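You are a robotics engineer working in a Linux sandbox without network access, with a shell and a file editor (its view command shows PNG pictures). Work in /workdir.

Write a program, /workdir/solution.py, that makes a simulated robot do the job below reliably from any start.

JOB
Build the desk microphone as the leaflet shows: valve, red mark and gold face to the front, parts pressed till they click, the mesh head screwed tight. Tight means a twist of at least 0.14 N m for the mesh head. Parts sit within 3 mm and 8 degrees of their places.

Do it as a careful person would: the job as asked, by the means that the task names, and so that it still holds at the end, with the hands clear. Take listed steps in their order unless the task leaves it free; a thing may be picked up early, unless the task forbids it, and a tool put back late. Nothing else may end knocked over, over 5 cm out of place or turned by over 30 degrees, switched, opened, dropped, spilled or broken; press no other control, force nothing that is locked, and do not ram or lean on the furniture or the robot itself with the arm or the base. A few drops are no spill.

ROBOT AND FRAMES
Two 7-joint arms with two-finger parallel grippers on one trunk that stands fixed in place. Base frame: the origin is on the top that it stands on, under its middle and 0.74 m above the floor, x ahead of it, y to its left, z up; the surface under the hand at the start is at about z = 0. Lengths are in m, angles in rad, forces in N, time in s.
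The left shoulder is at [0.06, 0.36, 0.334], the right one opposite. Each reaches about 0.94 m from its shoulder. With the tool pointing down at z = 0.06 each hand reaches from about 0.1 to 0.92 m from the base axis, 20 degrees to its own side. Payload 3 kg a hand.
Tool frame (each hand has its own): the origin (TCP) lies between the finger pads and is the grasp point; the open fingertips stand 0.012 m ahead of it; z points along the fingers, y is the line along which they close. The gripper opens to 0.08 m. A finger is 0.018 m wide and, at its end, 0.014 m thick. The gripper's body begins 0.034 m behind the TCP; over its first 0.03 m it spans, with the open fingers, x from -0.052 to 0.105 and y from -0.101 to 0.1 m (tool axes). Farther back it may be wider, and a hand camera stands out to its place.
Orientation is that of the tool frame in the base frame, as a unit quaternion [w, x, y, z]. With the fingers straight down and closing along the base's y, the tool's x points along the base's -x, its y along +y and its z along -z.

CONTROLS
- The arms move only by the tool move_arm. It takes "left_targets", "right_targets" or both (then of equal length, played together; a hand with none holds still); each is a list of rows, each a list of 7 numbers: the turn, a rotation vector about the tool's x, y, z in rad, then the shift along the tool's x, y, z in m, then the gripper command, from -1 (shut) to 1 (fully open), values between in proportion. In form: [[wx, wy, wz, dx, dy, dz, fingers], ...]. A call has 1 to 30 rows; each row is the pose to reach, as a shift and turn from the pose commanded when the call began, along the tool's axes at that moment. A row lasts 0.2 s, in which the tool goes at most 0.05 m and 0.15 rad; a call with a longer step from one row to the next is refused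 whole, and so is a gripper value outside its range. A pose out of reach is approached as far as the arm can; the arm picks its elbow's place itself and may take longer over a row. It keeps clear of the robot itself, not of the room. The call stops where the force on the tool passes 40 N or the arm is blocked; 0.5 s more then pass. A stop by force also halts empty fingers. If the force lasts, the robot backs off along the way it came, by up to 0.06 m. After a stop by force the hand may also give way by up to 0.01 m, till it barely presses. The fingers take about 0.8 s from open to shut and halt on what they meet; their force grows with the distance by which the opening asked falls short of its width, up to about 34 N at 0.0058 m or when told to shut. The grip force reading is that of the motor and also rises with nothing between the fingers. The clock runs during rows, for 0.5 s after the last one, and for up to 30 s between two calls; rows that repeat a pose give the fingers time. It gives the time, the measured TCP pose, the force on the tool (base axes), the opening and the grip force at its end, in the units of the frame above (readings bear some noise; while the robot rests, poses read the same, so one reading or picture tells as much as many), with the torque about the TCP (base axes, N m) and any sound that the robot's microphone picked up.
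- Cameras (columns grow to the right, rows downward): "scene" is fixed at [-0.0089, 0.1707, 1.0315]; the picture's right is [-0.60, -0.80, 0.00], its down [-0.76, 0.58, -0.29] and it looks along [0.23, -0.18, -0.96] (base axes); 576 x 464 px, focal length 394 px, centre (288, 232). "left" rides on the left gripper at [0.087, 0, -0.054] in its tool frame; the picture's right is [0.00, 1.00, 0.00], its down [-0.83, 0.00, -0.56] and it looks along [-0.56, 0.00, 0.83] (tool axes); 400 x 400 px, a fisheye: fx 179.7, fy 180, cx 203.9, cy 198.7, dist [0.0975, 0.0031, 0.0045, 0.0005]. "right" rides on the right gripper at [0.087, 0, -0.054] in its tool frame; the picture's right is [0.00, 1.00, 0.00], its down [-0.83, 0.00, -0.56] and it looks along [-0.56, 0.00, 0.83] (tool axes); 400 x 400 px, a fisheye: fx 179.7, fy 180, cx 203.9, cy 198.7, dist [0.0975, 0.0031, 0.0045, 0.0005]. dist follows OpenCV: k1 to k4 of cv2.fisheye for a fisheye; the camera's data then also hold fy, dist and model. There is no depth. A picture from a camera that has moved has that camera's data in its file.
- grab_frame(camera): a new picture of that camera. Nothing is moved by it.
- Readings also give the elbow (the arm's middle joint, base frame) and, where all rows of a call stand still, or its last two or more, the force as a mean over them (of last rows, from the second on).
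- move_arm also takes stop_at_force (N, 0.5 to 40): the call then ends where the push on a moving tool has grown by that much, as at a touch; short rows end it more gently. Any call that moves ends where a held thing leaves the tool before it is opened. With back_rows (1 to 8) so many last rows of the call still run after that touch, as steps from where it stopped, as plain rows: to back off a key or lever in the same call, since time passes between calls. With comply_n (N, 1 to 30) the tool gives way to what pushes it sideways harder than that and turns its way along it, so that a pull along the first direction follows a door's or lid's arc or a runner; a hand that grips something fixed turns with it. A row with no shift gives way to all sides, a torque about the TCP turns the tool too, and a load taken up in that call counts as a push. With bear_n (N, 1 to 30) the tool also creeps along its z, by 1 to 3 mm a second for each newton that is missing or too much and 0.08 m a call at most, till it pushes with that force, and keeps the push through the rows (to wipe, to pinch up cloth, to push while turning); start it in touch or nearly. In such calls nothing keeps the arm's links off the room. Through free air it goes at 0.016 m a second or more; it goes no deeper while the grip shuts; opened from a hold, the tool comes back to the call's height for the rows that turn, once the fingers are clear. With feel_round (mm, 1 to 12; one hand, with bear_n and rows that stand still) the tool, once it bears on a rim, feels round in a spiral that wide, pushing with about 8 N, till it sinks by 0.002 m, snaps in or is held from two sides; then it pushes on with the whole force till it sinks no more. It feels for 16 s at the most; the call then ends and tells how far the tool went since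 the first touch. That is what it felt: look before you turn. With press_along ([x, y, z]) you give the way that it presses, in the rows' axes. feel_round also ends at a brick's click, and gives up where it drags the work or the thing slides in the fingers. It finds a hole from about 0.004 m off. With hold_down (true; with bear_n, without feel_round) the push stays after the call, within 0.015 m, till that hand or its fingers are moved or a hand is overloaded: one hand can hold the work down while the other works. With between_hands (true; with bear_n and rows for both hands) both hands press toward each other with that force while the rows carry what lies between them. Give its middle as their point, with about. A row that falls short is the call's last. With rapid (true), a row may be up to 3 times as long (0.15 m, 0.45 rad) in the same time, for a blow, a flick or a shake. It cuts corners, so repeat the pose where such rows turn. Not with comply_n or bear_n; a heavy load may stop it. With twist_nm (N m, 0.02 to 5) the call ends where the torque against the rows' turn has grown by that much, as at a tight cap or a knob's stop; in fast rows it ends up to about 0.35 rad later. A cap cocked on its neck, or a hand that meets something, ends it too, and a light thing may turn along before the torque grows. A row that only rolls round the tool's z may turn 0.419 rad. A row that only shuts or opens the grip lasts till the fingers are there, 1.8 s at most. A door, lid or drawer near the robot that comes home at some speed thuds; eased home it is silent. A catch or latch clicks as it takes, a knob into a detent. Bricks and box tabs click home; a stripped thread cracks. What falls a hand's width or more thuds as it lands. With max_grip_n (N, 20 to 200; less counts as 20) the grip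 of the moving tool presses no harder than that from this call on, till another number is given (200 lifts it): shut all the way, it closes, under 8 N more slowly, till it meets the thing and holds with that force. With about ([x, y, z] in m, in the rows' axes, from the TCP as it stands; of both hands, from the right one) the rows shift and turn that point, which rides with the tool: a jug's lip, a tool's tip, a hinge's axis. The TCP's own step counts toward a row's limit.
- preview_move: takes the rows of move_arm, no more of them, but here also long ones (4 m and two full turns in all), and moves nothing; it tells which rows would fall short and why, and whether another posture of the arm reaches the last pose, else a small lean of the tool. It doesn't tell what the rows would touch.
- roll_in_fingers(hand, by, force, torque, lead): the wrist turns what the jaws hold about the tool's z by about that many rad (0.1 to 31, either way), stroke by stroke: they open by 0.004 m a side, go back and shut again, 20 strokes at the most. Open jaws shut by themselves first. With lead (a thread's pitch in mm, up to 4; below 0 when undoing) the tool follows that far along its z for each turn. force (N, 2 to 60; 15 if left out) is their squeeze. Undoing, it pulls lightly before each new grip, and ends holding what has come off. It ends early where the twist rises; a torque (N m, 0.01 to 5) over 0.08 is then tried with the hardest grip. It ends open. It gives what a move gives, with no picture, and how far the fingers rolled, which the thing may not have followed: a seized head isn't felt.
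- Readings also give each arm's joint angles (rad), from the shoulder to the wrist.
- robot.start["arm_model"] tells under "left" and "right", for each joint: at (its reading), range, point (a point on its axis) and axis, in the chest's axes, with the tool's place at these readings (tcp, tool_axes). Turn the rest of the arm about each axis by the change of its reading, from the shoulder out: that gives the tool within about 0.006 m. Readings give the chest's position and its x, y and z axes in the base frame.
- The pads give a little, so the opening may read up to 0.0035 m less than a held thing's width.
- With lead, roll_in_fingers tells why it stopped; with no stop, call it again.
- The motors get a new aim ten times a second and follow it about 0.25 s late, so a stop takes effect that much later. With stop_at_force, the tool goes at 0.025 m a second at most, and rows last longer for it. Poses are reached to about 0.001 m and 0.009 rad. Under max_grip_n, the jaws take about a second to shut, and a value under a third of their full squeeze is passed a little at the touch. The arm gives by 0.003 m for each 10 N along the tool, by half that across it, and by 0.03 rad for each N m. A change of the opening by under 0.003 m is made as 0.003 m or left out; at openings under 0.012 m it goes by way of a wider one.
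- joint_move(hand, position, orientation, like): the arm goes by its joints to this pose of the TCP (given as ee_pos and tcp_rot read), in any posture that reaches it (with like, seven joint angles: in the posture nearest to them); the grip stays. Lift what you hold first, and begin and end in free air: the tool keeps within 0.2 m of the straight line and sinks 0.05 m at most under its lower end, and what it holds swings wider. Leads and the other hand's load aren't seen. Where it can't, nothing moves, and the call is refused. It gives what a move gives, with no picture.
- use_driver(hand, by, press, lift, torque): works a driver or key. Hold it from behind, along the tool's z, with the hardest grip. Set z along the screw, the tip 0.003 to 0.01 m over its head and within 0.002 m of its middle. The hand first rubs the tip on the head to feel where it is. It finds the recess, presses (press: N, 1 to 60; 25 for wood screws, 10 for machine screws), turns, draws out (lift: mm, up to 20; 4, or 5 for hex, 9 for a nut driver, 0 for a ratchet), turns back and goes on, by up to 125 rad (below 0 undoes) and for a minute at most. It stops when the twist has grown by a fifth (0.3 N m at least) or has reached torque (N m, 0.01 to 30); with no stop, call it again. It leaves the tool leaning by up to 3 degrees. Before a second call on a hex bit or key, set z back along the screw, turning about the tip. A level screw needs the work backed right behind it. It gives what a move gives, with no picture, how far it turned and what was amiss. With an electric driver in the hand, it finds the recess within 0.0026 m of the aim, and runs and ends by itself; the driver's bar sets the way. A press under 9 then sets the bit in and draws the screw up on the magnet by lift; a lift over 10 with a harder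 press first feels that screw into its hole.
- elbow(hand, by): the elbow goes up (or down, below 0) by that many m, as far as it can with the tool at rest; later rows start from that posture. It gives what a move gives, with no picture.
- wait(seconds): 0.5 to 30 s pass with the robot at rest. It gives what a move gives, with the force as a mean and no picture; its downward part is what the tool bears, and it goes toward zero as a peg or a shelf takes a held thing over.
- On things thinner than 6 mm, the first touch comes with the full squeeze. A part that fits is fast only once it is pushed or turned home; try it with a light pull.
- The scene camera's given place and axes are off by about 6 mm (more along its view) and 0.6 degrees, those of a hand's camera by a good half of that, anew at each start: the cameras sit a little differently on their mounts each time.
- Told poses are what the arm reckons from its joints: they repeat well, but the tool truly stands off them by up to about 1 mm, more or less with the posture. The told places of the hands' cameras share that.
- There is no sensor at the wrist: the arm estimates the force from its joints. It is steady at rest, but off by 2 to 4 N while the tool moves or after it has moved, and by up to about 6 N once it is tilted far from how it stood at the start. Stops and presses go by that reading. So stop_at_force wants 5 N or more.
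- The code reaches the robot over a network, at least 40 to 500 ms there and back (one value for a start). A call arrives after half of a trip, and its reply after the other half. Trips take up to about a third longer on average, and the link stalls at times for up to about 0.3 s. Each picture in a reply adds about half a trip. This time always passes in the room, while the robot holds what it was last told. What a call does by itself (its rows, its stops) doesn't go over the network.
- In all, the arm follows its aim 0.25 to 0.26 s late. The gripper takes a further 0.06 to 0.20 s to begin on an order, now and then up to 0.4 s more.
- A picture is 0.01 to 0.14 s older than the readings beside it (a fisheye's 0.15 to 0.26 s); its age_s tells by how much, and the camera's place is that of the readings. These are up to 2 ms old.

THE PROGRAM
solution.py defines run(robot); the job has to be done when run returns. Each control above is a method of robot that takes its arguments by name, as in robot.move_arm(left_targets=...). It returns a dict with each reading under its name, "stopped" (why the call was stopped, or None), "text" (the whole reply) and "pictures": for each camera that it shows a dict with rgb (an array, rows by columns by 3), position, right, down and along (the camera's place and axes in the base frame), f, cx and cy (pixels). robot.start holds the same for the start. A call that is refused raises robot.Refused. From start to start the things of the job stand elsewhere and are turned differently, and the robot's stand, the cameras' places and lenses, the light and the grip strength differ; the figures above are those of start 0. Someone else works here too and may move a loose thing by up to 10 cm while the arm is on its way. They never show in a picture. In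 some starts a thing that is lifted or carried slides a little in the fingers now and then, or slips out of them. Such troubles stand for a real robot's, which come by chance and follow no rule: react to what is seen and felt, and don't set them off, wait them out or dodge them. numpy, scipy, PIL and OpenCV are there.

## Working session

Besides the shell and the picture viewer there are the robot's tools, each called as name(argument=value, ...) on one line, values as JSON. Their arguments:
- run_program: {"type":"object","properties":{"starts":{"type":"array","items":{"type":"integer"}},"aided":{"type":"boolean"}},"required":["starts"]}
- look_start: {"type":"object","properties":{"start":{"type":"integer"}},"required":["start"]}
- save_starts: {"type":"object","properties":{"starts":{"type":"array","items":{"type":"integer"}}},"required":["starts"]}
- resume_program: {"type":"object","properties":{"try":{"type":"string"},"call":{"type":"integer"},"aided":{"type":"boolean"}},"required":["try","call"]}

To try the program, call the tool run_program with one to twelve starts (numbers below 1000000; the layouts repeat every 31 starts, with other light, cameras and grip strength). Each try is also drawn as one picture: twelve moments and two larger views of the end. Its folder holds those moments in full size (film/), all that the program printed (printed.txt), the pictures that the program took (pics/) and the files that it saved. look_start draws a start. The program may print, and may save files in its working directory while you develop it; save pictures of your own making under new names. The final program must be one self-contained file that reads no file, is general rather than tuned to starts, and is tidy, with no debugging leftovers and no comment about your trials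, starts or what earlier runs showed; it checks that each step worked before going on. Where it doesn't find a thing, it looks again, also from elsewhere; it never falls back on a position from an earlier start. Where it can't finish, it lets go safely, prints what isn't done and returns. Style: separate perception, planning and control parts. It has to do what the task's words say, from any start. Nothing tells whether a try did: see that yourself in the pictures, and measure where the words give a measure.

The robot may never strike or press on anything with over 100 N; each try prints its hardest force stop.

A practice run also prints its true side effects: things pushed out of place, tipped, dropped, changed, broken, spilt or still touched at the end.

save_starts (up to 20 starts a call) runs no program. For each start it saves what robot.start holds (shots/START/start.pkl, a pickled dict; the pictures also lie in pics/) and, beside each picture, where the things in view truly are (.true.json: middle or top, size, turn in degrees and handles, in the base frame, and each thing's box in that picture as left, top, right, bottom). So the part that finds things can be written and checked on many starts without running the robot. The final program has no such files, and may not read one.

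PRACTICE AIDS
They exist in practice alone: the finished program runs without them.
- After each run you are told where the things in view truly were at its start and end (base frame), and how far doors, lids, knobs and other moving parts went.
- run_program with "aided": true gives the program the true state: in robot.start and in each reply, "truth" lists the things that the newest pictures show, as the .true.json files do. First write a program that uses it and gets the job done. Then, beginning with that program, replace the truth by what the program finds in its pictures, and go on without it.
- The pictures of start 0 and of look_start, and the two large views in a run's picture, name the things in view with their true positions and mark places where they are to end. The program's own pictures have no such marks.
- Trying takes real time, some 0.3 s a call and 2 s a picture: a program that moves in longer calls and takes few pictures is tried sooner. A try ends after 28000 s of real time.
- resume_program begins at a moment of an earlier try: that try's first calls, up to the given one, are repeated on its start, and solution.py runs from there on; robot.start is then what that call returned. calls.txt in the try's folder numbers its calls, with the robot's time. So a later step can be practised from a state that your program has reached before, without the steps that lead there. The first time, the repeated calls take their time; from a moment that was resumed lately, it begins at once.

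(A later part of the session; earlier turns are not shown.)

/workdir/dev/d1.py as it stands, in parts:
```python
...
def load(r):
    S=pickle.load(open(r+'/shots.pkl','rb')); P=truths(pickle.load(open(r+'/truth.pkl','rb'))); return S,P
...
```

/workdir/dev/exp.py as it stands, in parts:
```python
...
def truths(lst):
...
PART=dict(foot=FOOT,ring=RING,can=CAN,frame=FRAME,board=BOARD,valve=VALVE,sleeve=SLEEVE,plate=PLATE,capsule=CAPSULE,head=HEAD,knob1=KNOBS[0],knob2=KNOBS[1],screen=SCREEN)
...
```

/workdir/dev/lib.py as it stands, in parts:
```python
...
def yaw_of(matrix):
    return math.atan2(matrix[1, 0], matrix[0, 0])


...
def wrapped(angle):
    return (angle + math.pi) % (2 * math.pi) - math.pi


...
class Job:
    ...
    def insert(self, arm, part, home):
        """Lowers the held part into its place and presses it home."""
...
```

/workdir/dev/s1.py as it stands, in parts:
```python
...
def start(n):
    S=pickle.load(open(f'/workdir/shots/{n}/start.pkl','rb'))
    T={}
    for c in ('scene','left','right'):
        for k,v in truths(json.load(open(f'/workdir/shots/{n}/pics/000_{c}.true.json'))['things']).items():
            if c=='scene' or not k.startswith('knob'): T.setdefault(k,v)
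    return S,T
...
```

```bash
cd /workdir && for r in 036 037 038 039; do echo == $r; cat runs/${r}_start33/solution.py; cut -c1-150 runs/${r}_start33/printed.txt | tail -22; done
```

```text
== 036
import sys; sys.path.insert(0,'/workdir/dev')
from hx import *
def run(robot):
    h=H(robot); a=h.a; h.listen(); rig=h.rig; h.tag='go'; a.opening=0.066
    a.aim=tool_pose((0.2432,-0.0672,0.171),yaw_of(a.tool)+math.pi); a.aim[:3,3]=a.tool[:3,3]; a.move(tool_pose((0.2432,-0.0672,0.171),yaw_of(a.tool)+math.pi),0.02)
    a.fingers(0.048); h.rep('grip %.1f'%a.reading('finger_force'),1); y0=yaw_of(a.tool)
    def step(d):
        a.move(a.aim@pose(turn=(0,0,d)),dwell=1); g=[x['yaw'] for x in robot.grab_frame(camera='right')['truth'] if x['name'] in('mesh head','head plate')]
        return '%.1f:%d:%.2f'%(math.degrees(wrapped(yaw_of(a.tool)-y0)),g[-1],rig.readings['right_moment'][2])
    for n,d in ((12,-0.05),(13,0.05),(8,-0.05),(14,0.05)):
        out=[]
        for k in range(n):
            out.append(step(d))
            if rig.clicks<0: break
        print(' '.join(out))
        if rig.clicks<0: break
    a.fingers(0.066); h.rep('open',1)
grip 20.9 [242.4 -67.3 171.1] [ 0.7 -0.9  3.1] [0.0, 0.21, -0.07] 53.1    plate -113/120/0  head -94/135/0
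2.5:-92:-0.40 5.4:-89:-0.40 8.3:-86:-0.26 11.4:-83:-0.28 14.1:-80:-0.25 17.0:-77:-0.22 19.9:-75:-0.21 23.1:-71:-0.16 25.7:-69:-0.08 28.5:-66:0.02 31.3
31.8:-63:-0.08 28.9:-65:-0.13 25.8:-68:-0.11 23.3:-71:-0.06 20.4:-74:-0.06 17.6:-77:-0.05 14.7:-79:-0.07 11.8:-82:-0.01 9.2:-85:-0.01 6.3:-88:0.07 3.2
  *go    [243.4 -66.9 171.1] [-0.5 -1.7  1.1] [0.09, 0.16, -0.2] 52.8 pop   plate -111/120/0  head -72/135/0
-0.6:-93:-0.26 2.5:-89:-0.27 5.4:-87:-0.25 8.3:-84:-0.18 11.3:-81:-0.22 14.1:-78:-0.26 16.9:-75:-0.25 20.2:-72:-0.20
  *go    [243.3 -66.9 171.1] [-0.8 -1.2  0.7] [0.13, 0.16, -0.18] 65.7 snap   plate -111/120/0  head -72/135/0
open     [243.3 -66.9 171.1] [-0.8 -1.2  0.7] [0.13, 0.16, -0.18] 65.7 snap   plate -111/120/0  head -72/135/0
== 037
import sys; sys.path.insert(0,'/workdir/dev')
from hx import *
def run(robot):
    h=H(robot); a=h.a; h.listen(); rig=h.rig; h.tag='go'; a.opening=0.062
    a.aim=tool_pose((0.2432,-0.0672,0.172),yaw_of(a.tool)+math.pi)
    def yaw(): return [x['yaw'] for x in robot.grab_frame(camera='right')['truth'] if x['name']=='mesh head'][0]
    def stroke(g,by,q):
        a.fingers(0.062); h.spin(q-a.joints[6]); a.fingers(g); f=a.reading('finger_force'); q0=a.joints[6]; h.spin(by); r=rig.readings
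        print('g %.1f F %.1f>%.1f by %.1f went %.2f dt %.1f yaw %d Mz %.2f'%(g*1000,f,a.reading('finger_force'),by,a.joints[6]-q0,h.dt,yaw(),r['right_moment'][2]),(a.tool[:3,3]*1000).round(1),r['stopped'] or '')
        if r['stopped']: a.aim=tool_pose((0.2432,-0.0672,0.172),yaw_of(a.tool)+math.pi)
    for g,by in ((0.0527,2.5),(0.0527,1.2),(0.053,2.5),(0.052,2.5),(0.052,1.2),(0.051,1.2),(0.051,2.5)):
        stroke(g,by,-2); stroke(0.0505,-0.8,-0.5)
        if rig.clicks<0: break
    a.fingers(0.066)
g 52.7 F 1.2>0.6 by 2.5 went 2.49 dt 4.2 yaw -88 Mz -0.02 [243.2 -67.3 171.8] 
g 50.5 F 13.9>13.7 by -0.8 went -0.78 dt 1.9 yaw -42 Mz -0.25 [243.1 -67.3 171.8] 
g 52.7 F 3.6>0.7 by 1.2 went 0.84 dt 2.1 yaw -81 Mz -0.22 [243.1 -67.3 171.5] stopped (right hand): the held thing left the tool; the commanded pose i
g 50.5 F 14.3>14.1 by -0.8 went -0.78 dt 2.0 yaw -35 Mz -0.11 [243.1 -67.2 171.9] 
g 53.0 F 0.1>1.5 by 2.5 went 2.50 dt 4.2 yaw -101 Mz -0.08 [243.3 -67.7 171.8] 
g 50.5 F 10.5>8.5 by -0.8 went -0.79 dt 1.9 yaw -51 Mz -0.08 [241.9 -68.2 171.7] 
g 52.0 F 5.2>6.5 by 2.5 went 2.49 dt 4.2 yaw -101 Mz 0.00 [243.7 -67.3 172.2] 
g 50.5 F 10.5>10.4 by -0.8 went -0.78 dt 1.9 yaw -55 Mz -0.10 [241.6 -66.9 171.7] 
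g 52.0 F 2.3>4.0 by 1.2 went 1.20 dt 2.5 yaw -95 Mz 0.04 [241.7 -68.4 171.3] 
g 50.5 F 9.0>9.8 by -0.8 went -0.80 dt 2.0 yaw -48 Mz -0.22 [241.7 -67.6 172.1] 
g 51.0 F 9.1>9.0 by 1.2 went 1.20 dt 2.5 yaw -102 Mz -0.03 [241.4 -68.  171.3] 
g 50.5 F 13.6>14.0 by -0.8 went -0.80 dt 1.9 yaw -56 Mz -0.19 [241.6 -67.4 171.7] 
g 51.0 F 9.9>3.1 by 2.5 went 2.49 dt 4.5 yaw -117 Mz 0.10 [240.3 -64.8 171.2] stopped (right hand): the held thing left the tool; the commanded pose i
  *go    [244.4 -67.5 172.2] [ 2.2 -1.6  2.3] [-0.03, -0.01, -0.21] 62.4 pop   plate -133/121/4  head -114/136/4
  *go    [243.3 -67.1 172.4] [-0.8  0.   1.4] [0.02, 0.04, -0.11] 50.2 thud e commanded pose is now the measured one  plate -131/-6/91  head -132/-11/
g 50.5 F 2.9>0.1 by -0.8 went -0.50 dt 1.7 yaw -132 Mz -0.11 [243.3 -67.1 172.4] stopped (right hand): the held thing left the tool; the commanded pos
== 038
import sys,os; sys.path.insert(0,'/workdir/dev')
from hx import *
def run(robot):
    n=int(open('/workdir/dev/count').read()); open('/workdir/dev/count','w').write(str(n+1))
    h=H(robot); a=h.a; rig=h.rig; a.opening=0.062
    def tr(): return {x['name']:x for x in robot.grab_frame(camera='right')['truth']}
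    def at(dx): return tool_pose((0.2432+dx,-0.0672,0.1735),yaw_of(a.tool)+math.pi)
    a.aim=a.tool; a.move(at(0),0.02); h.spin(-2.6-a.joints[6]); y=tr()['mesh head']['yaw']
    for dx in (0,0.0005,-0.0005,0.001,-0.001,0.0015):
        out=[]
        for by in (4,-4,4,-4):
            a.fingers(0.062); a.move(pose((0,0,0.004))@at(dx),0.02); a.move(at(dx),0.02); a.fingers(0.0528); f=a.reading('finger_force'); p=a.tool[:2,3]*1000-(243.2,-67.2)
            if n==0: h.spin(by)
            else: a.play([a.aim@pose(turn=(0,0,by*k/20)) for k in range(1,21)])
            st=rig.readings['stopped']; t=tr(); y2=t['mesh head']['yaw']; e=a.tool[:2,3]*1000-(243.2,-67.2)
            out.append('F%.0f (%.1f %.1f)>(%.1f %.1f) slip %d%s'%(f,*p,*e,math.degrees(wrapped(math.radians(y2-y)+by)),' STOP' if st else '')); y=y2
            if st: a.fingers(0.062); a.aim=at(dx); h.spin((1.4 if by>0 else -2.6)-a.joints[6])
            if rig.clicks<0:
                a.fingers(0.062); rig.call('wait',seconds=.5); out.append('POP %s %d'%(t['head plate']['yaw'],rig.clicks))
                if rig.clicks<0: break
        print(dx,' | '.join(out))
        if rig.clicks<0: break
    a.fingers(0.066)
0 F4 (-0.1 -0.2)>(0.0 -0.2) slip 2 | F3 (0.2 -0.3)>(0.0 -0.2) slip -1 | F4 (-0.1 0.0)>(0.2 0.0) slip 1 | F4 (-0.1 -0.2)>(-0.1 -0.2) slip 0
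0.0005 F3 (0.3 0.1)>(0.0 0.0) slip 31 STOP | F0 (0.3 -0.3)>(0.4 0.0) slip -3 | F1 (0.4 0.0)>(0.1 0.0) slip 13 | F3 (0.6 -0.4)>(0.5 0.0) slip -4
-0.0005 F0 (-0.6 -0.2)>(-0.2 -0.1) slip 2 | POP 158.0 -1
== 039
import sys,os; sys.path.insert(0,'/workdir/dev')
from hx import *
def run(robot):
    n=int(open('/workdir/dev/count').read()); open('/workdir/dev/count','w').write(str(n+1))
    h=H(robot); a=h.a; rig=h.rig; a.opening=0.062
    def tr(): return {x['name']:x for x in robot.grab_frame(camera='right')['truth']}
    def at(dx): return tool_pose((0.2432+dx,-0.0672,0.1735),yaw_of(a.tool)+math.pi)
    a.aim=a.tool; a.move(at(0),0.02); h.spin(-2.6-a.joints[6]); y=tr()['mesh head']['yaw']
    for dx in (0,0.0005,-0.0005,0.001,-0.001,0.0015):
        out=[]
        for by in (4,-4,4,-4):
            a.fingers(0.062); a.move(pose((0,0,0.004))@at(dx),0.02); a.move(at(dx),0.02); a.fingers(0.0528); f=a.reading('finger_force'); p=a.tool[:2,3]*1000-(243.2,-67.2)
            if n==0: h.spin(by)
            else: a.play([a.aim@pose(turn=(0,0,by*k/20)) for k in range(1,21)])
            st=rig.readings['stopped']; t=tr(); y2=t['mesh head']['yaw']; e=a.tool[:2,3]*1000-(243.2,-67.2)
            out.append('F%.0f (%.1f %.1f)>(%.1f %.1f) slip %d%s'%(f,*p,*e,math.degrees(wrapped(math.radians(y2-y)+by)),' STOP' if st else '')); y=y2
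            if st: a.fingers(0.062); a.aim=at(dx); h.spin((1.4 if by>0 else -2.6)-a.joints[6])
            if rig.clicks<0:
                a.fingers(0.062); rig.call('wait',seconds=.5); out.append('POP %s %d'%(t['head plate']['yaw'],rig.clicks))
                if rig.clicks<0: break
        print(dx,' | '.join(out))
        if rig.clicks<0: break
    a.fingers(0.066)
0 F4 (-0.1 -0.1)>(-0.1 -0.1) slip 2 | F3 (-0.1 0.0)>(0.3 -0.2) slip -1 | F3 (0.3 0.0)>(-0.2 0.2) slip 2 | F34 (-0.3 0.2)>(-0.4 0.1) slip 139 STOP
0.0005 F0 (0.4 0.0)>(0.2 0.1) slip 6 | POP 174.0 -1
```

```bash
cd /workdir && python - <<'E'
import pickle
R=pickle.load(open('runs/016_start33/rec.pkl','rb'))
for i in (101,105,302,303):
    r=R['calls'][i-1]['reply']; print(i,R['calls'][i-1]['name'],{k:v for k,v in r.items() if not k.startswith(('chest','right_','left_')) or 'reach' in k or 'allow' in k if k not in('pictures','truth','text')})
print(R['calls'][100]['reply']['text'])
E
cat dev/t9.py | head -50; ls shots | wc -l; ls shots/0
```

```text
101 move_arm {'stopped': None, 'time': 149.5, 'left hand out of reach, approached as far as the arm can': "row 1 (row 1: the arm would meet the robot's body; short by 0.008 m and 0.035 rad)", "left joints allow a turn about the tool's z of": [0.0, -1.222], 'head pan, tilt': [-0.188, 1.082]}
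105 move_arm {'stopped': None, 'time': 152.6, 'left hand out of reach, approached as far as the arm can': "row 1 (row 1: the arm would meet the robot's body; short by 0.003 m and 0.0 rad)", "left joints allow a turn about the tool's z of": [0.0, -1.222], 'head pan, tilt': [-0.188, 1.082]}
302 move_arm {'stopped': "stopped in row 7 (right hand): the force on the tool changed by as much as was asked; the commanded pose now lies on the row's line, as far along as the tool got", 'time': 434.9, "right joints allow a turn about the tool's z of": [2.094, -3.84], 'head pan, tilt': [-0.188, 1.082], 'heard': 'pop', 'stopped in row 7 (right hand)': "the force on the tool changed by as much as was asked; the commanded pose now lies on the row's line, as far along as the tool got"}
303 move_arm {'stopped': None, 'time': 436.6, "right joints allow a turn about the tool's z of": [2.094, -3.84], 'head pan, tilt': [-0.188, 1.082]}
time: 149.5
left_ee_pos: [0.1836, -0.2231, 0.1161]
left_tcp_rot: [0.002, 0.109, 0.994, 0.0]
left_wrist_force: [-0.9, -0.2, 0.7]
left_moment: [0.06, -0.3, 0.09]
left_finger_gap: 0.0611
left_finger_force: 0.1
left_joint angles: [1.337, 0.454, 0.024, 2.049, -0.024, 0.639, 1.162]
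left_elbow: [0.1071, 0.153, 0.582]
left hand out of reach, approached as far as the arm can: row 1 (row 1: the arm would meet the robot's body; short by 0.008 m and 0.035 rad)
right_ee_pos: [0.5142, -0.4107, 0.6635]
right_tcp_rot: [0.088, -0.004, 0.991, 0.097]
right_wrist_force: [0.4, -1.9, 2.1]
right_moment: [-0.03, 0.02, -0.06]
right_finger_gap: 0.0399
right_finger_force: 0.1
right_joint angles: [0.548, -0.333, -0.565, 1.545, 0.019, 1.703, -0.01]
right_elbow: [0.051, -0.4172, 0.655]
left joints allow a turn about the tool's z of: [0.0, -1.222]
chest position: [-0.0002, -0.0001, 0.334]
chest axes: [[1.0, 0.0, 0.0], [0.0, 1.0, 0.0], [0.0, 0.0, 1.0]]
head pan, tilt: [-0.188, 1.082]
from look import *
S,V,M=run_views('010_start9',dict(left=range(5),right=range(5,10)),standing(.248,-.082,-0.03))
F=standing(.2483,-.0825,math.radians(-1.65)); T=F@pose((.012,0,.038))
for i in (27,30,31,33,36,37): 
    f=fit([V[i]],FOOT.at(F),freedom(.002,.002,.001,yaw=.02)); print(i,ps(f.pose))
FT=lambda i: fit([V[i]],FOOT.at(F),freedom(.002,.002,.001,yaw=.02)).pose@pose((.012,0,.038))
top=lambda v,T,z,k=7: ortho(v,T[:3,3]+UP*z*MM,-T[:3,1],T[:3,0],(-32,32),(-32,32),k)
show(col([row([top(V[i],FT(i),82) for i in(27,30,31,33)]),row([top(V[i],FT(i),z) for i,z in((27,26),(30,26),(36,26),(33,22))]),
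 row([virt(V[i],T[:3,3]+UP*z,r,448) for i,z,r in((28,.02,.045),(29,.02,.045),(37,.02,.04),(36,.02,.04))])]))
31
pics
start.pkl
```

```bash
cd /workdir && for r in 033 034 035 040; do echo == $r; cat runs/${r}_start33/solution.py; cut -c1-330 runs/${r}_start33/printed.txt | tail -14; done
```

```text
== 033
import sys; sys.path.insert(0,'/workdir/dev')
from hx import *
def run(robot):
    h=H(robot); a=h.a; h.listen(); rig=h.rig; h.tag='go'; a.opening=0.066
    T=tool_pose((0.2432,-0.0672,0.174),yaw_of(a.tool)+math.pi); a.move(T,0.02); h.rep('pre',1)
    a.fingers(0,max_grip_n=200); h.rep('grip %.1f'%a.reading('finger_force'),1)
    down=dict(press_along=[0,0,1])
    for d in (0.001,0.002,0.003,0.004):
        for sgn in (1,-1):
            h.tag='b%g'%(d*sgn*1000)
            a.bear(15,5,hold_down=True); base=a.tool.copy(); base[:2,3]=T[:2,3]
            a.play([pose((sgn*d*k/4,0,0))@base for k in (1,2,3,4,4,4)],bear_n=15,hold_down=True,**down); h.rep(h.tag); a.aim=a.tool
            base=a.tool.copy(); base[:2,3]=T[:2,3]
            a.play([base]*3,bear_n=15,hold_down=True,**down); h.rep('back'); a.aim=a.tool
            if rig.clicks<0: break
        if rig.clicks<0: break
    a.fingers(0.066); h.rep('open',1)
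pre      [243.1 -67.3 174.1] [ 0.6 -0.9  1.7] [0.14, 0.1, -0.11] 66.3    plate -113/120/0  head -169/138/0
grip 35.0 [243.1 -67.3 174.1] [ 0.4 -0.9  1.7] [0.13, 0.1, -0.12] 52.1    plate -113/120/0  head -169/138/0
b1       [243.3 -67.2 174. ] [-6.2 -4.4 14. ] [0.05, 0.17, -0.12] 52.1    
back     [243.3 -67.2 174. ] [-6.  -4.6 14.2] [0.06, 0.17, -0.11] 52.1    
b-1      [243.2 -67.2 174. ] [-2.2 -4.9 13.4] [0.01, 0.14, -0.11] 52.1    
back     [243.2 -67.2 174. ] [-2.3 -5.1 13.5] [0.01, 0.13, -0.12] 52.1    
  *b2    [243.6 -67.  174.2] [-6.4 -4.7 16.5] [0.01, 0.18, -0.07] 52.1 pop   plate -113/120/0  head -169/138/0
b2       [243.6 -67.  174.2] [-6.4 -4.7 16.5] [0.01, 0.18, -0.07] 52.1 pop   
back     [243.8 -66.8 174.2] [-2.4 -4.2 13.8] [-0.01, 0.14, -0.06] 52.1    
  *b2    [244.8 -67.2 169.3] [0.8 0.  0.9] [0.09, 0.11, -0.16] 66.3 snap   plate -113/120/0  head -168/138/0
open     [244.8 -67.2 169.3] [0.8 0.  0.9] [0.09, 0.11, -0.16] 66.3 snap   plate -113/120/0  head -168/138/0
== 034
import sys; sys.path.insert(0,'/workdir/dev')
from hx import *
def run(robot):
    h=H(robot); a=h.a; h.listen(); rig=h.rig; h.tag='go'; a.opening=0.066; h.hz=0.138
    T=tool_pose((0.2432,-0.0672,0.174),yaw_of(a.tool)+math.pi); a.move(T,0.02); h.rep('pre',1)
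    q=a.joints.copy(); q2=q.copy(); q2[6]+=0.1; h.sign=np.sign(turn_of(inverse(arm_frames('right',q)[TOOL])@arm_frames('right',q2)[TOOL])[2]); print(h.sign,q)
    lo=-3.3 if h.sign>0 else 1.8
    h.spin((lo-a.joints[6])*h.sign); print(a.joints,h.dt); h.where('start')
    for k in range(3):
        h.spin(math.pi/2); print(a.joints,h.dt); h.where('q')
    for k in range(3):
        a.fingers(0.062); h.spin((lo-a.joints[6])*h.sign); a.fingers(0.0535); h.rep('grip %.1f'%a.reading('finger_force'))
        for j in range(2):
            h.spin(2.4); h.rep('spun %.1f'%a.reading('finger_force'),1)
            if rig.clicks<0: break
        if rig.clicks<0: break
        a.fingers(0.062); a.move(raised(a.aim,-0.001),0.02)
    a.fingers(0.066); h.rep('open',1)
[ 0.469 -0.37   0.627  2.876  0.38   0.602 -0.11 ] 3.6000000000000227
q        head [243.3 -66.8 138.1] 0.82 body [243.6 -67.5] 0.80/101 tool [242.8 -67.5 173.2] plate -113/120.0/0  head -169/138.0/0
[ 0.452 -0.375  0.648  2.875  0.396  0.607  1.449] 3.6000000000000227
q        head [243.6 -67.1 138.3] 0.77 body [243.6 -67.3] 0.88/100 tool [243.  -67.5 173.5] plate -113/120.0/0  head -169/138.0/0
grip 0.2 [243.2 -67.4 173.4] [-0.5  0.5  2.5] [-0.04, 0.16, -0.11] 53.5    
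spun 0.0 [243.2 -67.3 173.4] [ 0.6 -0.8  2.8] [-0.06, -0.01, -0.18] 53.5    plate -113/120/0  head 155/138/0
spun 0.9 [243.  -67.1 173.5] [-0.8 -0.9  1.6] [-0.04, -0.08, -0.09] 53.5    plate -113/120/0  head 112/138/0
grip 0.1 [243.3 -67.  172.9] [-0.2 -1.9  1.3] [0.17, 0.01, -0.21] 53.5    
spun 0.2 [243.6 -67.8 172.5] [-1.9 -1.7  1.3] [0.05, -0.01, -0.19] 53.5    plate -113/120/0  head 100/138/0
spun 0.0 [243.4 -67.6 172.4] [0.1 0.  2.3] [-0.15, 0.16, -0.19] 53.5    plate -113/120/0  head 83/138/0
grip 0.0 [243.  -67.1 171.3] [ 0.6 -1.7  1. ] [0.26, 0.12, -0.19] 53.5    
spun 0.0 [243.2 -67.4 171.5] [1.5 2.1 3.2] [-0.37, 0.16, -0.07] 53.5    plate -113/120/0  head 71/138/0
spun 0.1 [243.  -67.1 171.7] [ 0.5 -1.8  2.2] [0.02, -0.01, -0.08] 53.5    plate -113/120/0  head 57/137/0
open     [243.  -67.3 170.5] [ 0.5 -1.7  1.3] [0.03, 0.0, -0.12] 65.7    plate -113/120/0  head 57/137/0
== 035
import sys; sys.path.insert(0,'/workdir/dev')
from hx import *
def run(robot):
    h=H(robot); a=h.a; h.listen(); rig=h.rig; h.tag='go'; a.opening=0.066; h.hz=0.138
    T=tool_pose((0.2432,-0.0672,0.174),yaw_of(a.tool)+math.pi); a.move(T,0.02)
    lo=-3.3
    for k in range(3):
        a.fingers(0.062); h.spin((lo-a.joints[6])*h.sign); a.fingers(0.0527); h.rep('grip %.1f'%a.reading('finger_force'))
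        for j in range(2):
            h.spin(2.5); h.rep('spun %.1f'%a.reading('finger_force'),1)
            if rig.clicks<0: break
        if rig.clicks<0: break
        a.fingers(0.062); a.move(raised(a.aim,-0.001),0.02)
    a.fingers(0.062); h.spin((lo-a.joints[6])*h.sign)
    for g in (0.0527,0.0522,0.0516,0.051):
        if rig.clicks<0: break
        a.fingers(g); h.rep('grip %.1f'%a.reading('finger_force'))
        for j in range(3):
            h.spin(0.35); h.rep('spun %.1f'%a.reading('finger_force'),1)
            if rig.clicks<0: break
        a.fingers(0.062)
    a.fingers(0.066); h.rep('open',1)
spun 3.5 [243.2 -67.2 171. ] [0.3 2.  1.7] [-0.41, 0.09, -0.14] 53.1    plate -113/120/0  head -94/135/0
grip 3.5 [243.1 -67.2 170.9] [0.8 2.2 1.4] [-0.4, 0.07, -0.14] 53.1    
spun 4.3 [243.1 -67.2 171. ] [ 0.2 -0.1  1.3] [-0.02, -0.07, -0.05] 53.5    plate -113/120/0  head -94/135/0
spun 4.7 [243.1 -67.2 171. ] [-2.3  0.1  2.5] [-0.11, -0.05, -0.17] 53.5    plate -113/120/0  head -94/135/0
spun 4.0 [243.1 -67.2 171.2] [-1.  -0.6  1. ] [-0.06, 0.03, -0.06] 53.5    plate -113/120/0  head -94/135/0
grip 7.0 [243.1 -67.2 171.1] [-0.5 -0.8  0.9] [-0.03, 0.05, -0.1] 53.5    
spun 7.0 [243.1 -66.8 171.1] [-0.6  0.4  4.3] [-0.18, 0.11, 0.0] 53.5    plate -113/120/0  head -94/135/0
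spun 6.2 [243.1 -67.2 171.1] [ 1.4 -0.1  3.3] [0.14, -0.02, 0.06] 53.1    plate -113/120/0  head -94/135/0
spun 4.9 [243.4 -67.  170.9] [ 0.3 -1.2  3.5] [0.03, 0.17, -0.16] 52.8    plate -113/120/0  head -94/135/0
grip 6.7 [243.1 -67.3 170.7] [ 0.  -0.7  1. ] [0.04, 0.16, -0.23] 52.8    
spun 8.4 [243.4 -67.3 170.9] [0.2 0.  2.4] [-0.12, 0.1, -0.06] 52.5    plate -113/120/0  head -94/135/0
spun 8.3 [243.6 -67.4 171.1] [0.2 0.7 2. ] [-0.17, 0.02, -0.06] 52.8    plate -113/120/0  head -94/135/0
spun 10.4 [243.5 -67.4 171.3] [ 0.5 -0.5  2.5] [-0.02, 0.1, 0.05] 53.1    plate -113/120/0  head -95/135/0
open     [243.5 -67.5 171.2] [ 0.4 -0.5  2. ] [0.0, 0.16, -0.05] 66.0    plate -113/120/0  head -94/135/0
== 040
import sys; sys.path.insert(0,'/workdir/dev')
from hx import *
def run(robot):
    h=H(robot); a=h.a; h.listen(); rig=h.rig; h.tag='go'; a.opening=0.062
    a.aim=tool_pose((0.2434,-0.0672,0.173),yaw_of(a.tool)+math.pi)
    def yaw(): return [x['yaw'] for x in robot.grab_frame(camera='right')['truth'] if x['name']=='mesh head'][0]
    def mz(): return rig.readings['right_moment'][2]
    def grip(g): a.opening=g; a.play([a.aim]*3)
    h.spin(-1-a.joints[6]); grip(0.052); h.spin(0.7); grip(0.06)
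    for mode,g in (('j',0.052),('j',0.0505),('m',0.052),('m',0.0505),('j',0.049)):
        h.spin(-0.5-a.joints[6]); out=[]
        for k in range(12):
            if yaw()<-95: break
            grip(g); f=a.reading('finger_force'); m0=mz()
            h.spin(0.12) if mode=='j' else a.play([a.aim@pose(turn=(0,0,0.12))])
            m=mz(); p=a.tool[:2,3]*1000-(243.4,-67.2); grip(0.06); out.append('%d F%.0f %.2f %.2f d%.2f (%.1f %.1f)'%(yaw(),f,m0,m,m-mz(),*p))
            if rig.clicks<0: return
        print(mode,g,' | '.join(out))
        grip(0.051); h.spin(-0.75); grip(0.06)
j 0.052 -60 F4 -0.25 -0.30 d-0.03 (-0.1 -0.1) | -67 F3 -0.28 -0.19 d0.00 (-0.1 -0.1) | -72 F4 -0.19 -0.15 d0.02 (-0.1 -0.1) | -78 F4 -0.17 -0.07 d0.08 (-0.2 -0.1) | -82 F4 -0.15 -0.08 d0.13 (0.1 0.0) | -83 F4 -0.20 -0.08 d0.07 (0.1 0.0) | -87 F7 -0.15 -0.10 d0.15 (0.1 0.0) | -88 F7 -0.25 -0.13 d0.06 (0.3 0.0) | -88 F4 -0.20 -0.2
  *go    [243.1 -67.4 172.7] [-1.  -0.2  2.1] [-0.01, 0.04, -0.13] 53.5 pop   plate -115/120/0  head -96/135/0
  *go    [243.2 -67.4 172.7] [-0.4  0.   2.3] [-0.02, 0.02, -0.15] 60.4 snap   plate -115/120/0  head -96/135/0
j 0.0505 -54 F14 -0.17 -0.11 d0.01 (-0.1 0.2) | -61 F14 -0.12 -0.17 d-0.01 (0.0 0.2) | -68 F14 -0.16 -0.14 d0.04 (0.0 0.2) | -75 F14 -0.18 -0.08 d0.06 (0.1 0.2) | -81 F14 -0.14 -0.02 d0.15 (0.1 0.1) | -88 F14 -0.17 -0.06 d0.17 (0.2 0.1) | -94 F14 -0.23 -0.06 d0.23 (0.2 0.0) | -94 F14 -0.28 -0.02 d0.19 (0.4 0.0) | -94 F11 -0.21 0
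m 0.052 -60 F7 -0.14 -0.13 d-0.03 (-0.3 0.2) | -67 F7 -0.10 0.03 d0.01 (-0.3 0.2) | -73 F7 0.02 -0.10 d0.04 (-0.2 0.1) | -80 F8 -0.13 -0.03 d0.11 (-0.2 0.1) | -87 F7 -0.13 0.07 d0.20 (-0.1 0.0) | -91 F7 -0.12 -0.02 d0.14 (-0.1 0.0) | -92 F7 -0.16 -0.25 d0.10 (-0.1 -0.1) | -92 F8 -0.32 -0.05 d0.13 (0.4 0.1) | -93 F4 -0.17 0.04 d0
m 0.0505 -59 F14 -0.22 -0.22 d-0.03 (-0.1 0.2) | -66 F14 -0.19 -0.26 d-0.02 (-0.1 0.2) | -73 F14 -0.24 -0.15 d0.02 (-0.1 0.2) | -80 F14 -0.17 -0.08 d0.11 (0.0 0.1) | -86 F14 -0.19 0.05 d0.15 (0.0 0.1) | -93 F14 -0.10 0.05 d0.20 (0.0 0.1) | -96 F14 -0.13 0.05 d0.14 (0.3 0.0)
j 0.049 -60 F20 -0.20 -0.26 d-0.02 (0.1 0.4) | -67 F21 -0.23 -0.23 d0.02 (0.1 0.4) | -73 F21 -0.26 -0.10 d0.06 (0.1 0.2) | -80 F20 -0.17 -0.09 d0.11 (0.0 0.2) | -87 F21 -0.20 0.02 d0.16 (0.1 0.1) | -93 F18 -0.14 -0.06 d0.21 (0.1 0.0) | -95 F18 -0.25 0.11 d0.30 (1.1 0.2) | -96 F18 -0.18 0.42 d0.57 (0.2 0.0)
```

```bash
cd /workdir && ls -la --time-style=full-iso runs/014*/log.txt runs/016*/log.txt | cut -c30-; tail -qn1 runs/014*/log.txt; cat dev/plan0.py | head -40; python - <<'E'
import sys,pickle,json,glob; sys.path.insert(0,'dev')
from exp import *
d=pickle.load(open('shots/0/start.pkl','rb')); print([k for k in d]); print(glob.glob('shots/0/pics/*'))
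E
```

```text
6 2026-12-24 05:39:29.058788871 +0000 runs/016_start33/log.txt
5 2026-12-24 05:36:04.006855724 +0000 runs/016_start40/log.txt
import numpy as np, json
from scipy.spatial.transform import Rotation as Rot
from rig import ori
DH=[(0,0.333,0),(0,0,-90),(0,0.316,90),(0.0825,0,90),(-0.0825,0.384,-90),(0,0,90),(0.088,0,90)]
SIGN=np.array([1,1,1,-1,1,-1,1]); OFF=np.array([0,0,0,0,0,np.pi,np.pi/4])
LIM=np.array([[-2.86234, 2.86234], [-1.72788, 1.72788], [-2.86234, 2.86234], [0.10472, 3.03687], [-2.86234, 2.86234], [-0.57596, 3.12414], [-3.64774, 2.07694]])
BASE=np.eye(4); BASE[:3,3]=[0.06,-0.36,0.001]
TOOL=np.eye(4); TOOL[:3,:3]=Rot.from_rotvec([0,0,np.pi*3/4]).as_matrix(); TOOL[2,3]=0.207
MIR=np.diag([1,-1,1,1.])
def link(i,t):
    a,d,al=DH[i]; ca,sa=np.cos(np.radians(al)),np.sin(np.radians(al)); c,s=np.cos(t),np.sin(t)
    T=np.zeros(np.shape(t)+(4,4)); T[...,0,0]=c; T[...,0,1]=-s; T[...,0,3]=a
    T[...,1,0]=s*ca; T[...,1,1]=c*ca; T[...,1,2]=-sa; T[...,1,3]=-d*sa
    T[...,2,0]=s*sa; T[...,2,1]=c*sa; T[...,2,2]=ca; T[...,2,3]=d*ca; T[...,3,3]=1
    return T
def frames(q,hand):
    q=np.asarray(q,float)*SIGN+OFF; out=[np.broadcast_to(BASE,q.shape[:-1]+(4,4))]
    for i in range(7): out.append(out[-1]@link(i,q[...,i]))
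    out.append(out[-1]@TOOL); F=np.stack(out,-3)
    if hand=='left': F=MIR@F; F[...,8,:,:]=F[...,8,:,:]@MIR
    return F
def ik(T,hand,q7=None,margin=0.08):
    if hand=='left': T=MIR@T@MIR
    if q7 is None: q7=np.arange(LIM[6,0]+margin,LIM[6,1]-margin,0.08)
    F6=T@np.linalg.inv(TOOL)@np.linalg.inv(link(6,q7+OFF[6]))
    V=np.einsum('nji,nj->ni',F6[:,:3,:3],BASE[:3,3]+[0,0,0.333]-F6[:,:3,3])
    L1,L2=np.hypot(0.316,0.0825),np.hypot(0.384,0.0825); t0=-np.arctan2(0.0825,0.316)-np.arctan2(0.0825,0.384)
    out=[]
    with np.errstate(invalid='ignore'):
        t4=t0-np.arccos(((V**2).sum(1)-L1**2-L2**2)/(2*L1*L2))
        vx=0.0825-0.0825*np.cos(t4)-0.316*np.sin(t4); vz=0.0825*np.sin(t4)-0.316*np.cos(t4)-0.384
        a=np.arcsin(V[:,2]/vx)
        for t5 in (a,np.pi-a):
            t6=np.arctan2(vz,vx*np.cos(t5))-np.arctan2(V[:,1],V[:,0])
            R=F6[:,:3,:3]@(link(3,t4)@link(4,t5)@link(5,t6))[:,:3,:3].transpose(0,2,1)
            for s in (1,-1):
                t=np.stack([np.arctan2(s*R[:,1,2],s*R[:,0,2]),s*np.arccos(R[:,2,2]),np.arctan2(s*R[:,2,1],-s*R[:,2,0]),t4,t5,t6,q7+OFF[6]],1)
                q=(t-OFF)*SIGN; mid=LIM.mean(1); out.append((q-mid+np.pi)%(2*np.pi)-np.pi+mid)
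    q=np.vstack(out); return q[((q>LIM[:,0]+margin)&(q<LIM[:,1]-margin)).all(1)]
from body import SPH
['stopped', 'text', 'time', 'left_ee_pos', 'left_tcp_rot', 'left_wrist_force', 'left_moment', 'left_finger_gap', 'left_finger_force', 'left_joint angles', 'left_elbow', 'right_ee_pos', 'right_tcp_rot', 'right_wrist_force', 'right_moment', 'right_finger_gap', 'right_finger_force', 'right_joint angles', 'right_elbow', 'chest position', 'chest axes', 'pictures', 'arm_model']
['shots/0/pics/000_scene.png', 'shots/0/pics/000_left.json', 'shots/0/pics/000_left.png', 'shots/0/pics/000_scene.json', 'shots/0/pics/000_scene.true.json', 'shots/0/pics/000_right.true.json', 'shots/0/pics/000_right.png', 'shots/0/pics/000_left.true.json', 'shots/0/pics/000_right.json']ls: cannot access 'runs/014*/log.txt': No such file or directory
tail: cannot open 'runs/014*/log.txt' for reading: No such file or directory
```

```bash
cd /workdir && ls -la --time-style=full-iso runs/014*/rec.pkl | cut -c35-; grep -l "shots/" dev/*.py; sed -n 1,30p dev/d9.py; python - <<'E'
import sys,pickle,json,glob; sys.path.insert(0,'dev')
from exp import *
j=json.load(open('shots/0/pics/000_scene.true.json')); print(type(j), list(j)[:3] if isinstance(j,dict) else j[:2])
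E
```

```text
dev/d3.py
dev/f2.py
dev/plan0.py
dev/s1.py
dev/t4.py
dev/t8.py
from look import *
DATA=pickle.load(open('D14.pkl','rb'))

ORDER=[('sleeve',SLEEVE),('head',HEAD),('plate',PLATE),('ring',RING),('frame',FRAME),('can',CAN),('knob1',KNOBS[0]),('knob2',KNOBS[1])]
ROBOT=[MAST,MAST_BRACKET,ARM_BASES]
def err(P,n,T,keyed):
    ns=['knob1','knob2'] if n.startswith('knob') else [n]
    return '%.0f'%min(length(P[k][:2,3]-T[:2,3])*1000 for k in ns)+('/%.0f'%math.degrees(wrapped(yaw_of(T)-yaw_of(P[n]))) if keyed else '')
for r,S,P,V in DATA:
    t=time.time(); out=[]
    V0=views_of(S,[0,1])
    for v in V0+V: v.blockers+=ROBOT
    others=list(ROBOT)
    for n,th in(('foot',FOOT),('leaflet',LEAFLET),('board',BOARD)):
        pk=colour_peaks(V0,th,others,2); out.append(f"{n} {err(P,n,pk[0][1],1)} c{pk[0][0]:.2f}/{pk[1][0] if len(pk)>1 else 0:.2f}")
        if n!='board':
            f=search(V0,th,others); out.append(f'[{err(P,n,f.pose,1)} s{f.support:.2f}]')
    others+=[FOOT.at(P['foot']),LEAFLET.at(P['leaflet'])]+room(P)
    for v in V: v.blockers+=others[3:5]
    print(r[-2:],*out,'%.1fs'%(time.time()-t)); out=[]
    for n,th in ORDER:
        pk=colour_peaks(V,th,others,3); f=search(V,th,others)
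        out.append(f"{n[:5]} {err(P,n,f.pose,th.keyed)} s{f.support:.2f} c{f.colour:.2f}/{max([p[0] for p in pk if p[0]!=f.colour]+[0]):.2f}|")
        others.append(th.at(f.pose))
    print('  ',*out,'%.1fs'%(time.time()-t))
<class 'dict'> ['time_s', 'things']ls: cannot access 'runs/014*/rec.pkl': No such file or directory
```

```bash
cd /workdir && ls -la --time-style=full-iso runs/014*/printed.txt | cut -c28-; cat dev/s1.py | head -30; python - <<'E'
import sys,pickle,json,glob; sys.path.insert(0,'dev')
from exp import *
for n in range(31):
    j=json.load(open(f'shots/{n}/pics/000_scene.true.json'))['things']; P=truths(j)
    print(n,len(P),[k for k in PART if k not in P],' '.join('%s %.0f'%(k,math.degrees(wrapped(yaw_of(P[k])))) for k in('foot','frame','plate','board','capsule','screen') if k in P))
E
```

```text
0 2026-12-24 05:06:47.332084346 +0000 runs/014_start31/printed.txt
0 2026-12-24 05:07:28.815960156 +0000 runs/014_start35/printed.txt
0 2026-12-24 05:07:06.450355068 +0000 runs/014_start36/printed.txt
0 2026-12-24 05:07:10.163134137 +0000 runs/014_start37/printed.txt
0 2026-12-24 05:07:42.562094180 +0000 runs/014_start39/printed.txt
0 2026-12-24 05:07:31.565447493 +0000 runs/014_start42/printed.txt
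0 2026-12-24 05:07:10.763708438 +0000 runs/014_start46/printed.txt
0 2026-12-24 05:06:47.853254656 +0000 runs/014_start48/printed.txt
0 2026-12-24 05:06:45.752219017 +0000 runs/014_start52/printed.txt
0 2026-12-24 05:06:44.665601006 +0000 runs/014_start54/printed.txt
0 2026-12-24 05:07:31.865598990 +0000 runs/014_start56/printed.txt
0 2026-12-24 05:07:30.576572883 +0000 runs/014_start58/printed.txt
from look import *
import json
def start(n):
    S=pickle.load(open(f'/workdir/shots/{n}/start.pkl','rb'))
    T={}
    for c in ('scene','left','right'):
        for k,v in truths(json.load(open(f'/workdir/shots/{n}/pics/000_{c}.true.json'))['things']).items():
            if c=='scene' or not k.startswith('knob'): T.setdefault(k,v)
    return S,T
if __name__=='__main__':
    ims=[]
    for n in range(int(sys.argv[1]),int(sys.argv[2])):
        S,T=start(n); v=View(S['pictures']['scene'])
        X,Y=np.meshgrid(np.arange(640,-20,-2)*MM,np.arange(480,-560,-2)*MM,indexing='ij')
        im=(sample(v.rgb,v.project(np.stack([X,Y,0*X+0.01],-1)),cv2.INTER_CUBIC).clip(0,1)*255).astype(np.uint8)
        cv2.putText(im,str(n),(5,20),0,0.7,(255,0,0),2); ims.append(im)
        print(n,v.eye,v.focal,sorted(set(PART)-set(T)))
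    show(C.grid(ims,3))
0 14 [] foot -12 frame 19 plate 39 board 0 capsule 0 screen 0
1 14 [] foot -12 frame 2 plate -7 board 0 capsule 0 screen 0
2 14 [] foot -22 frame -5 plate -23 board 0 capsule 0 screen 0
3 14 [] foot 20 frame 1 plate -9 board 0 capsule 0 screen 0
4 14 [] foot -13 frame -32 plate 15 board 0 capsule 0 screen 0
5 14 [] foot -19 frame 19 plate 9 board 0 capsule 0 screen 0
6 14 [] foot -6 frame 36 plate -7 board 0 capsule 0 screen 0
7 14 [] foot -3 frame -21 plate 12 board 0 capsule 0 screen 0
8 14 [] foot -6 frame 7 plate -36 board 0 capsule 0 screen 0
9 14 [] foot -2 frame -13 plate 28 board 0 capsule 0 screen 0
10 14 [] foot -15 frame 2 plate 3 board 0 capsule 0 screen 0
11 14 [] foot -9 frame -23 plate -32 board 0 capsule 0 screen 0
12 14 [] foot -12 frame 22 plate -19 board 0 capsule 0 screen 0
13 14 [] foot 6 frame 24 plate -35 board 0 capsule 0 screen 0
14 14 [] foot 2 frame 25 plate -6 board 0 capsule 0 screen 0
15 14 [] foot -8 frame -16 plate -34 board 0 capsule 0 screen 0
16 14 [] foot 12 frame 10 plate 10 board 0 capsule 0 screen 0
17 14 [] foot 16 frame 7 plate 16 board 0 capsule 0 screen 0
18 14 [] foot 22 frame -36 plate -15 board 0 capsule 0 screen 0
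19 14 [] foot -1 frame 11 plate 29 board 0 capsule 0 screen 0
20 14 [] foot 16 frame 8 plate 0 board 0 capsule 0 screen 0
21 14 [] foot -9 frame 34 plate 28 board 0 capsule 0 screen 0
22 14 [] foot -4 frame -28 plate -20 board 0 capsule 0 screen 0
23 14 [] foot -5 frame 13 plate -23 board 0 capsule 0 screen 0
24 14 [] foot 11 frame -13 plate 30 board 0 capsule 0 screen 0
25 14 [] foot 6 frame -18 plate -2 board 0 capsule 0 screen 0
26 14 [] foot -14 frame -3 plate 19 board 0 capsule 0 screen 0
27 14 [] foot -10 frame 26 plate -24 board 0 capsule 0 screen 0
28 14 [] foot 5 frame -14 plate -31 board 0 capsule 0 screen 0
29 14 [] foot -5 frame -10 plate -20 board 0 capsule 0 screen 0
30 14 [] foot 18 frame 19 plate 20 board 0 capsule 0 screen 0
```

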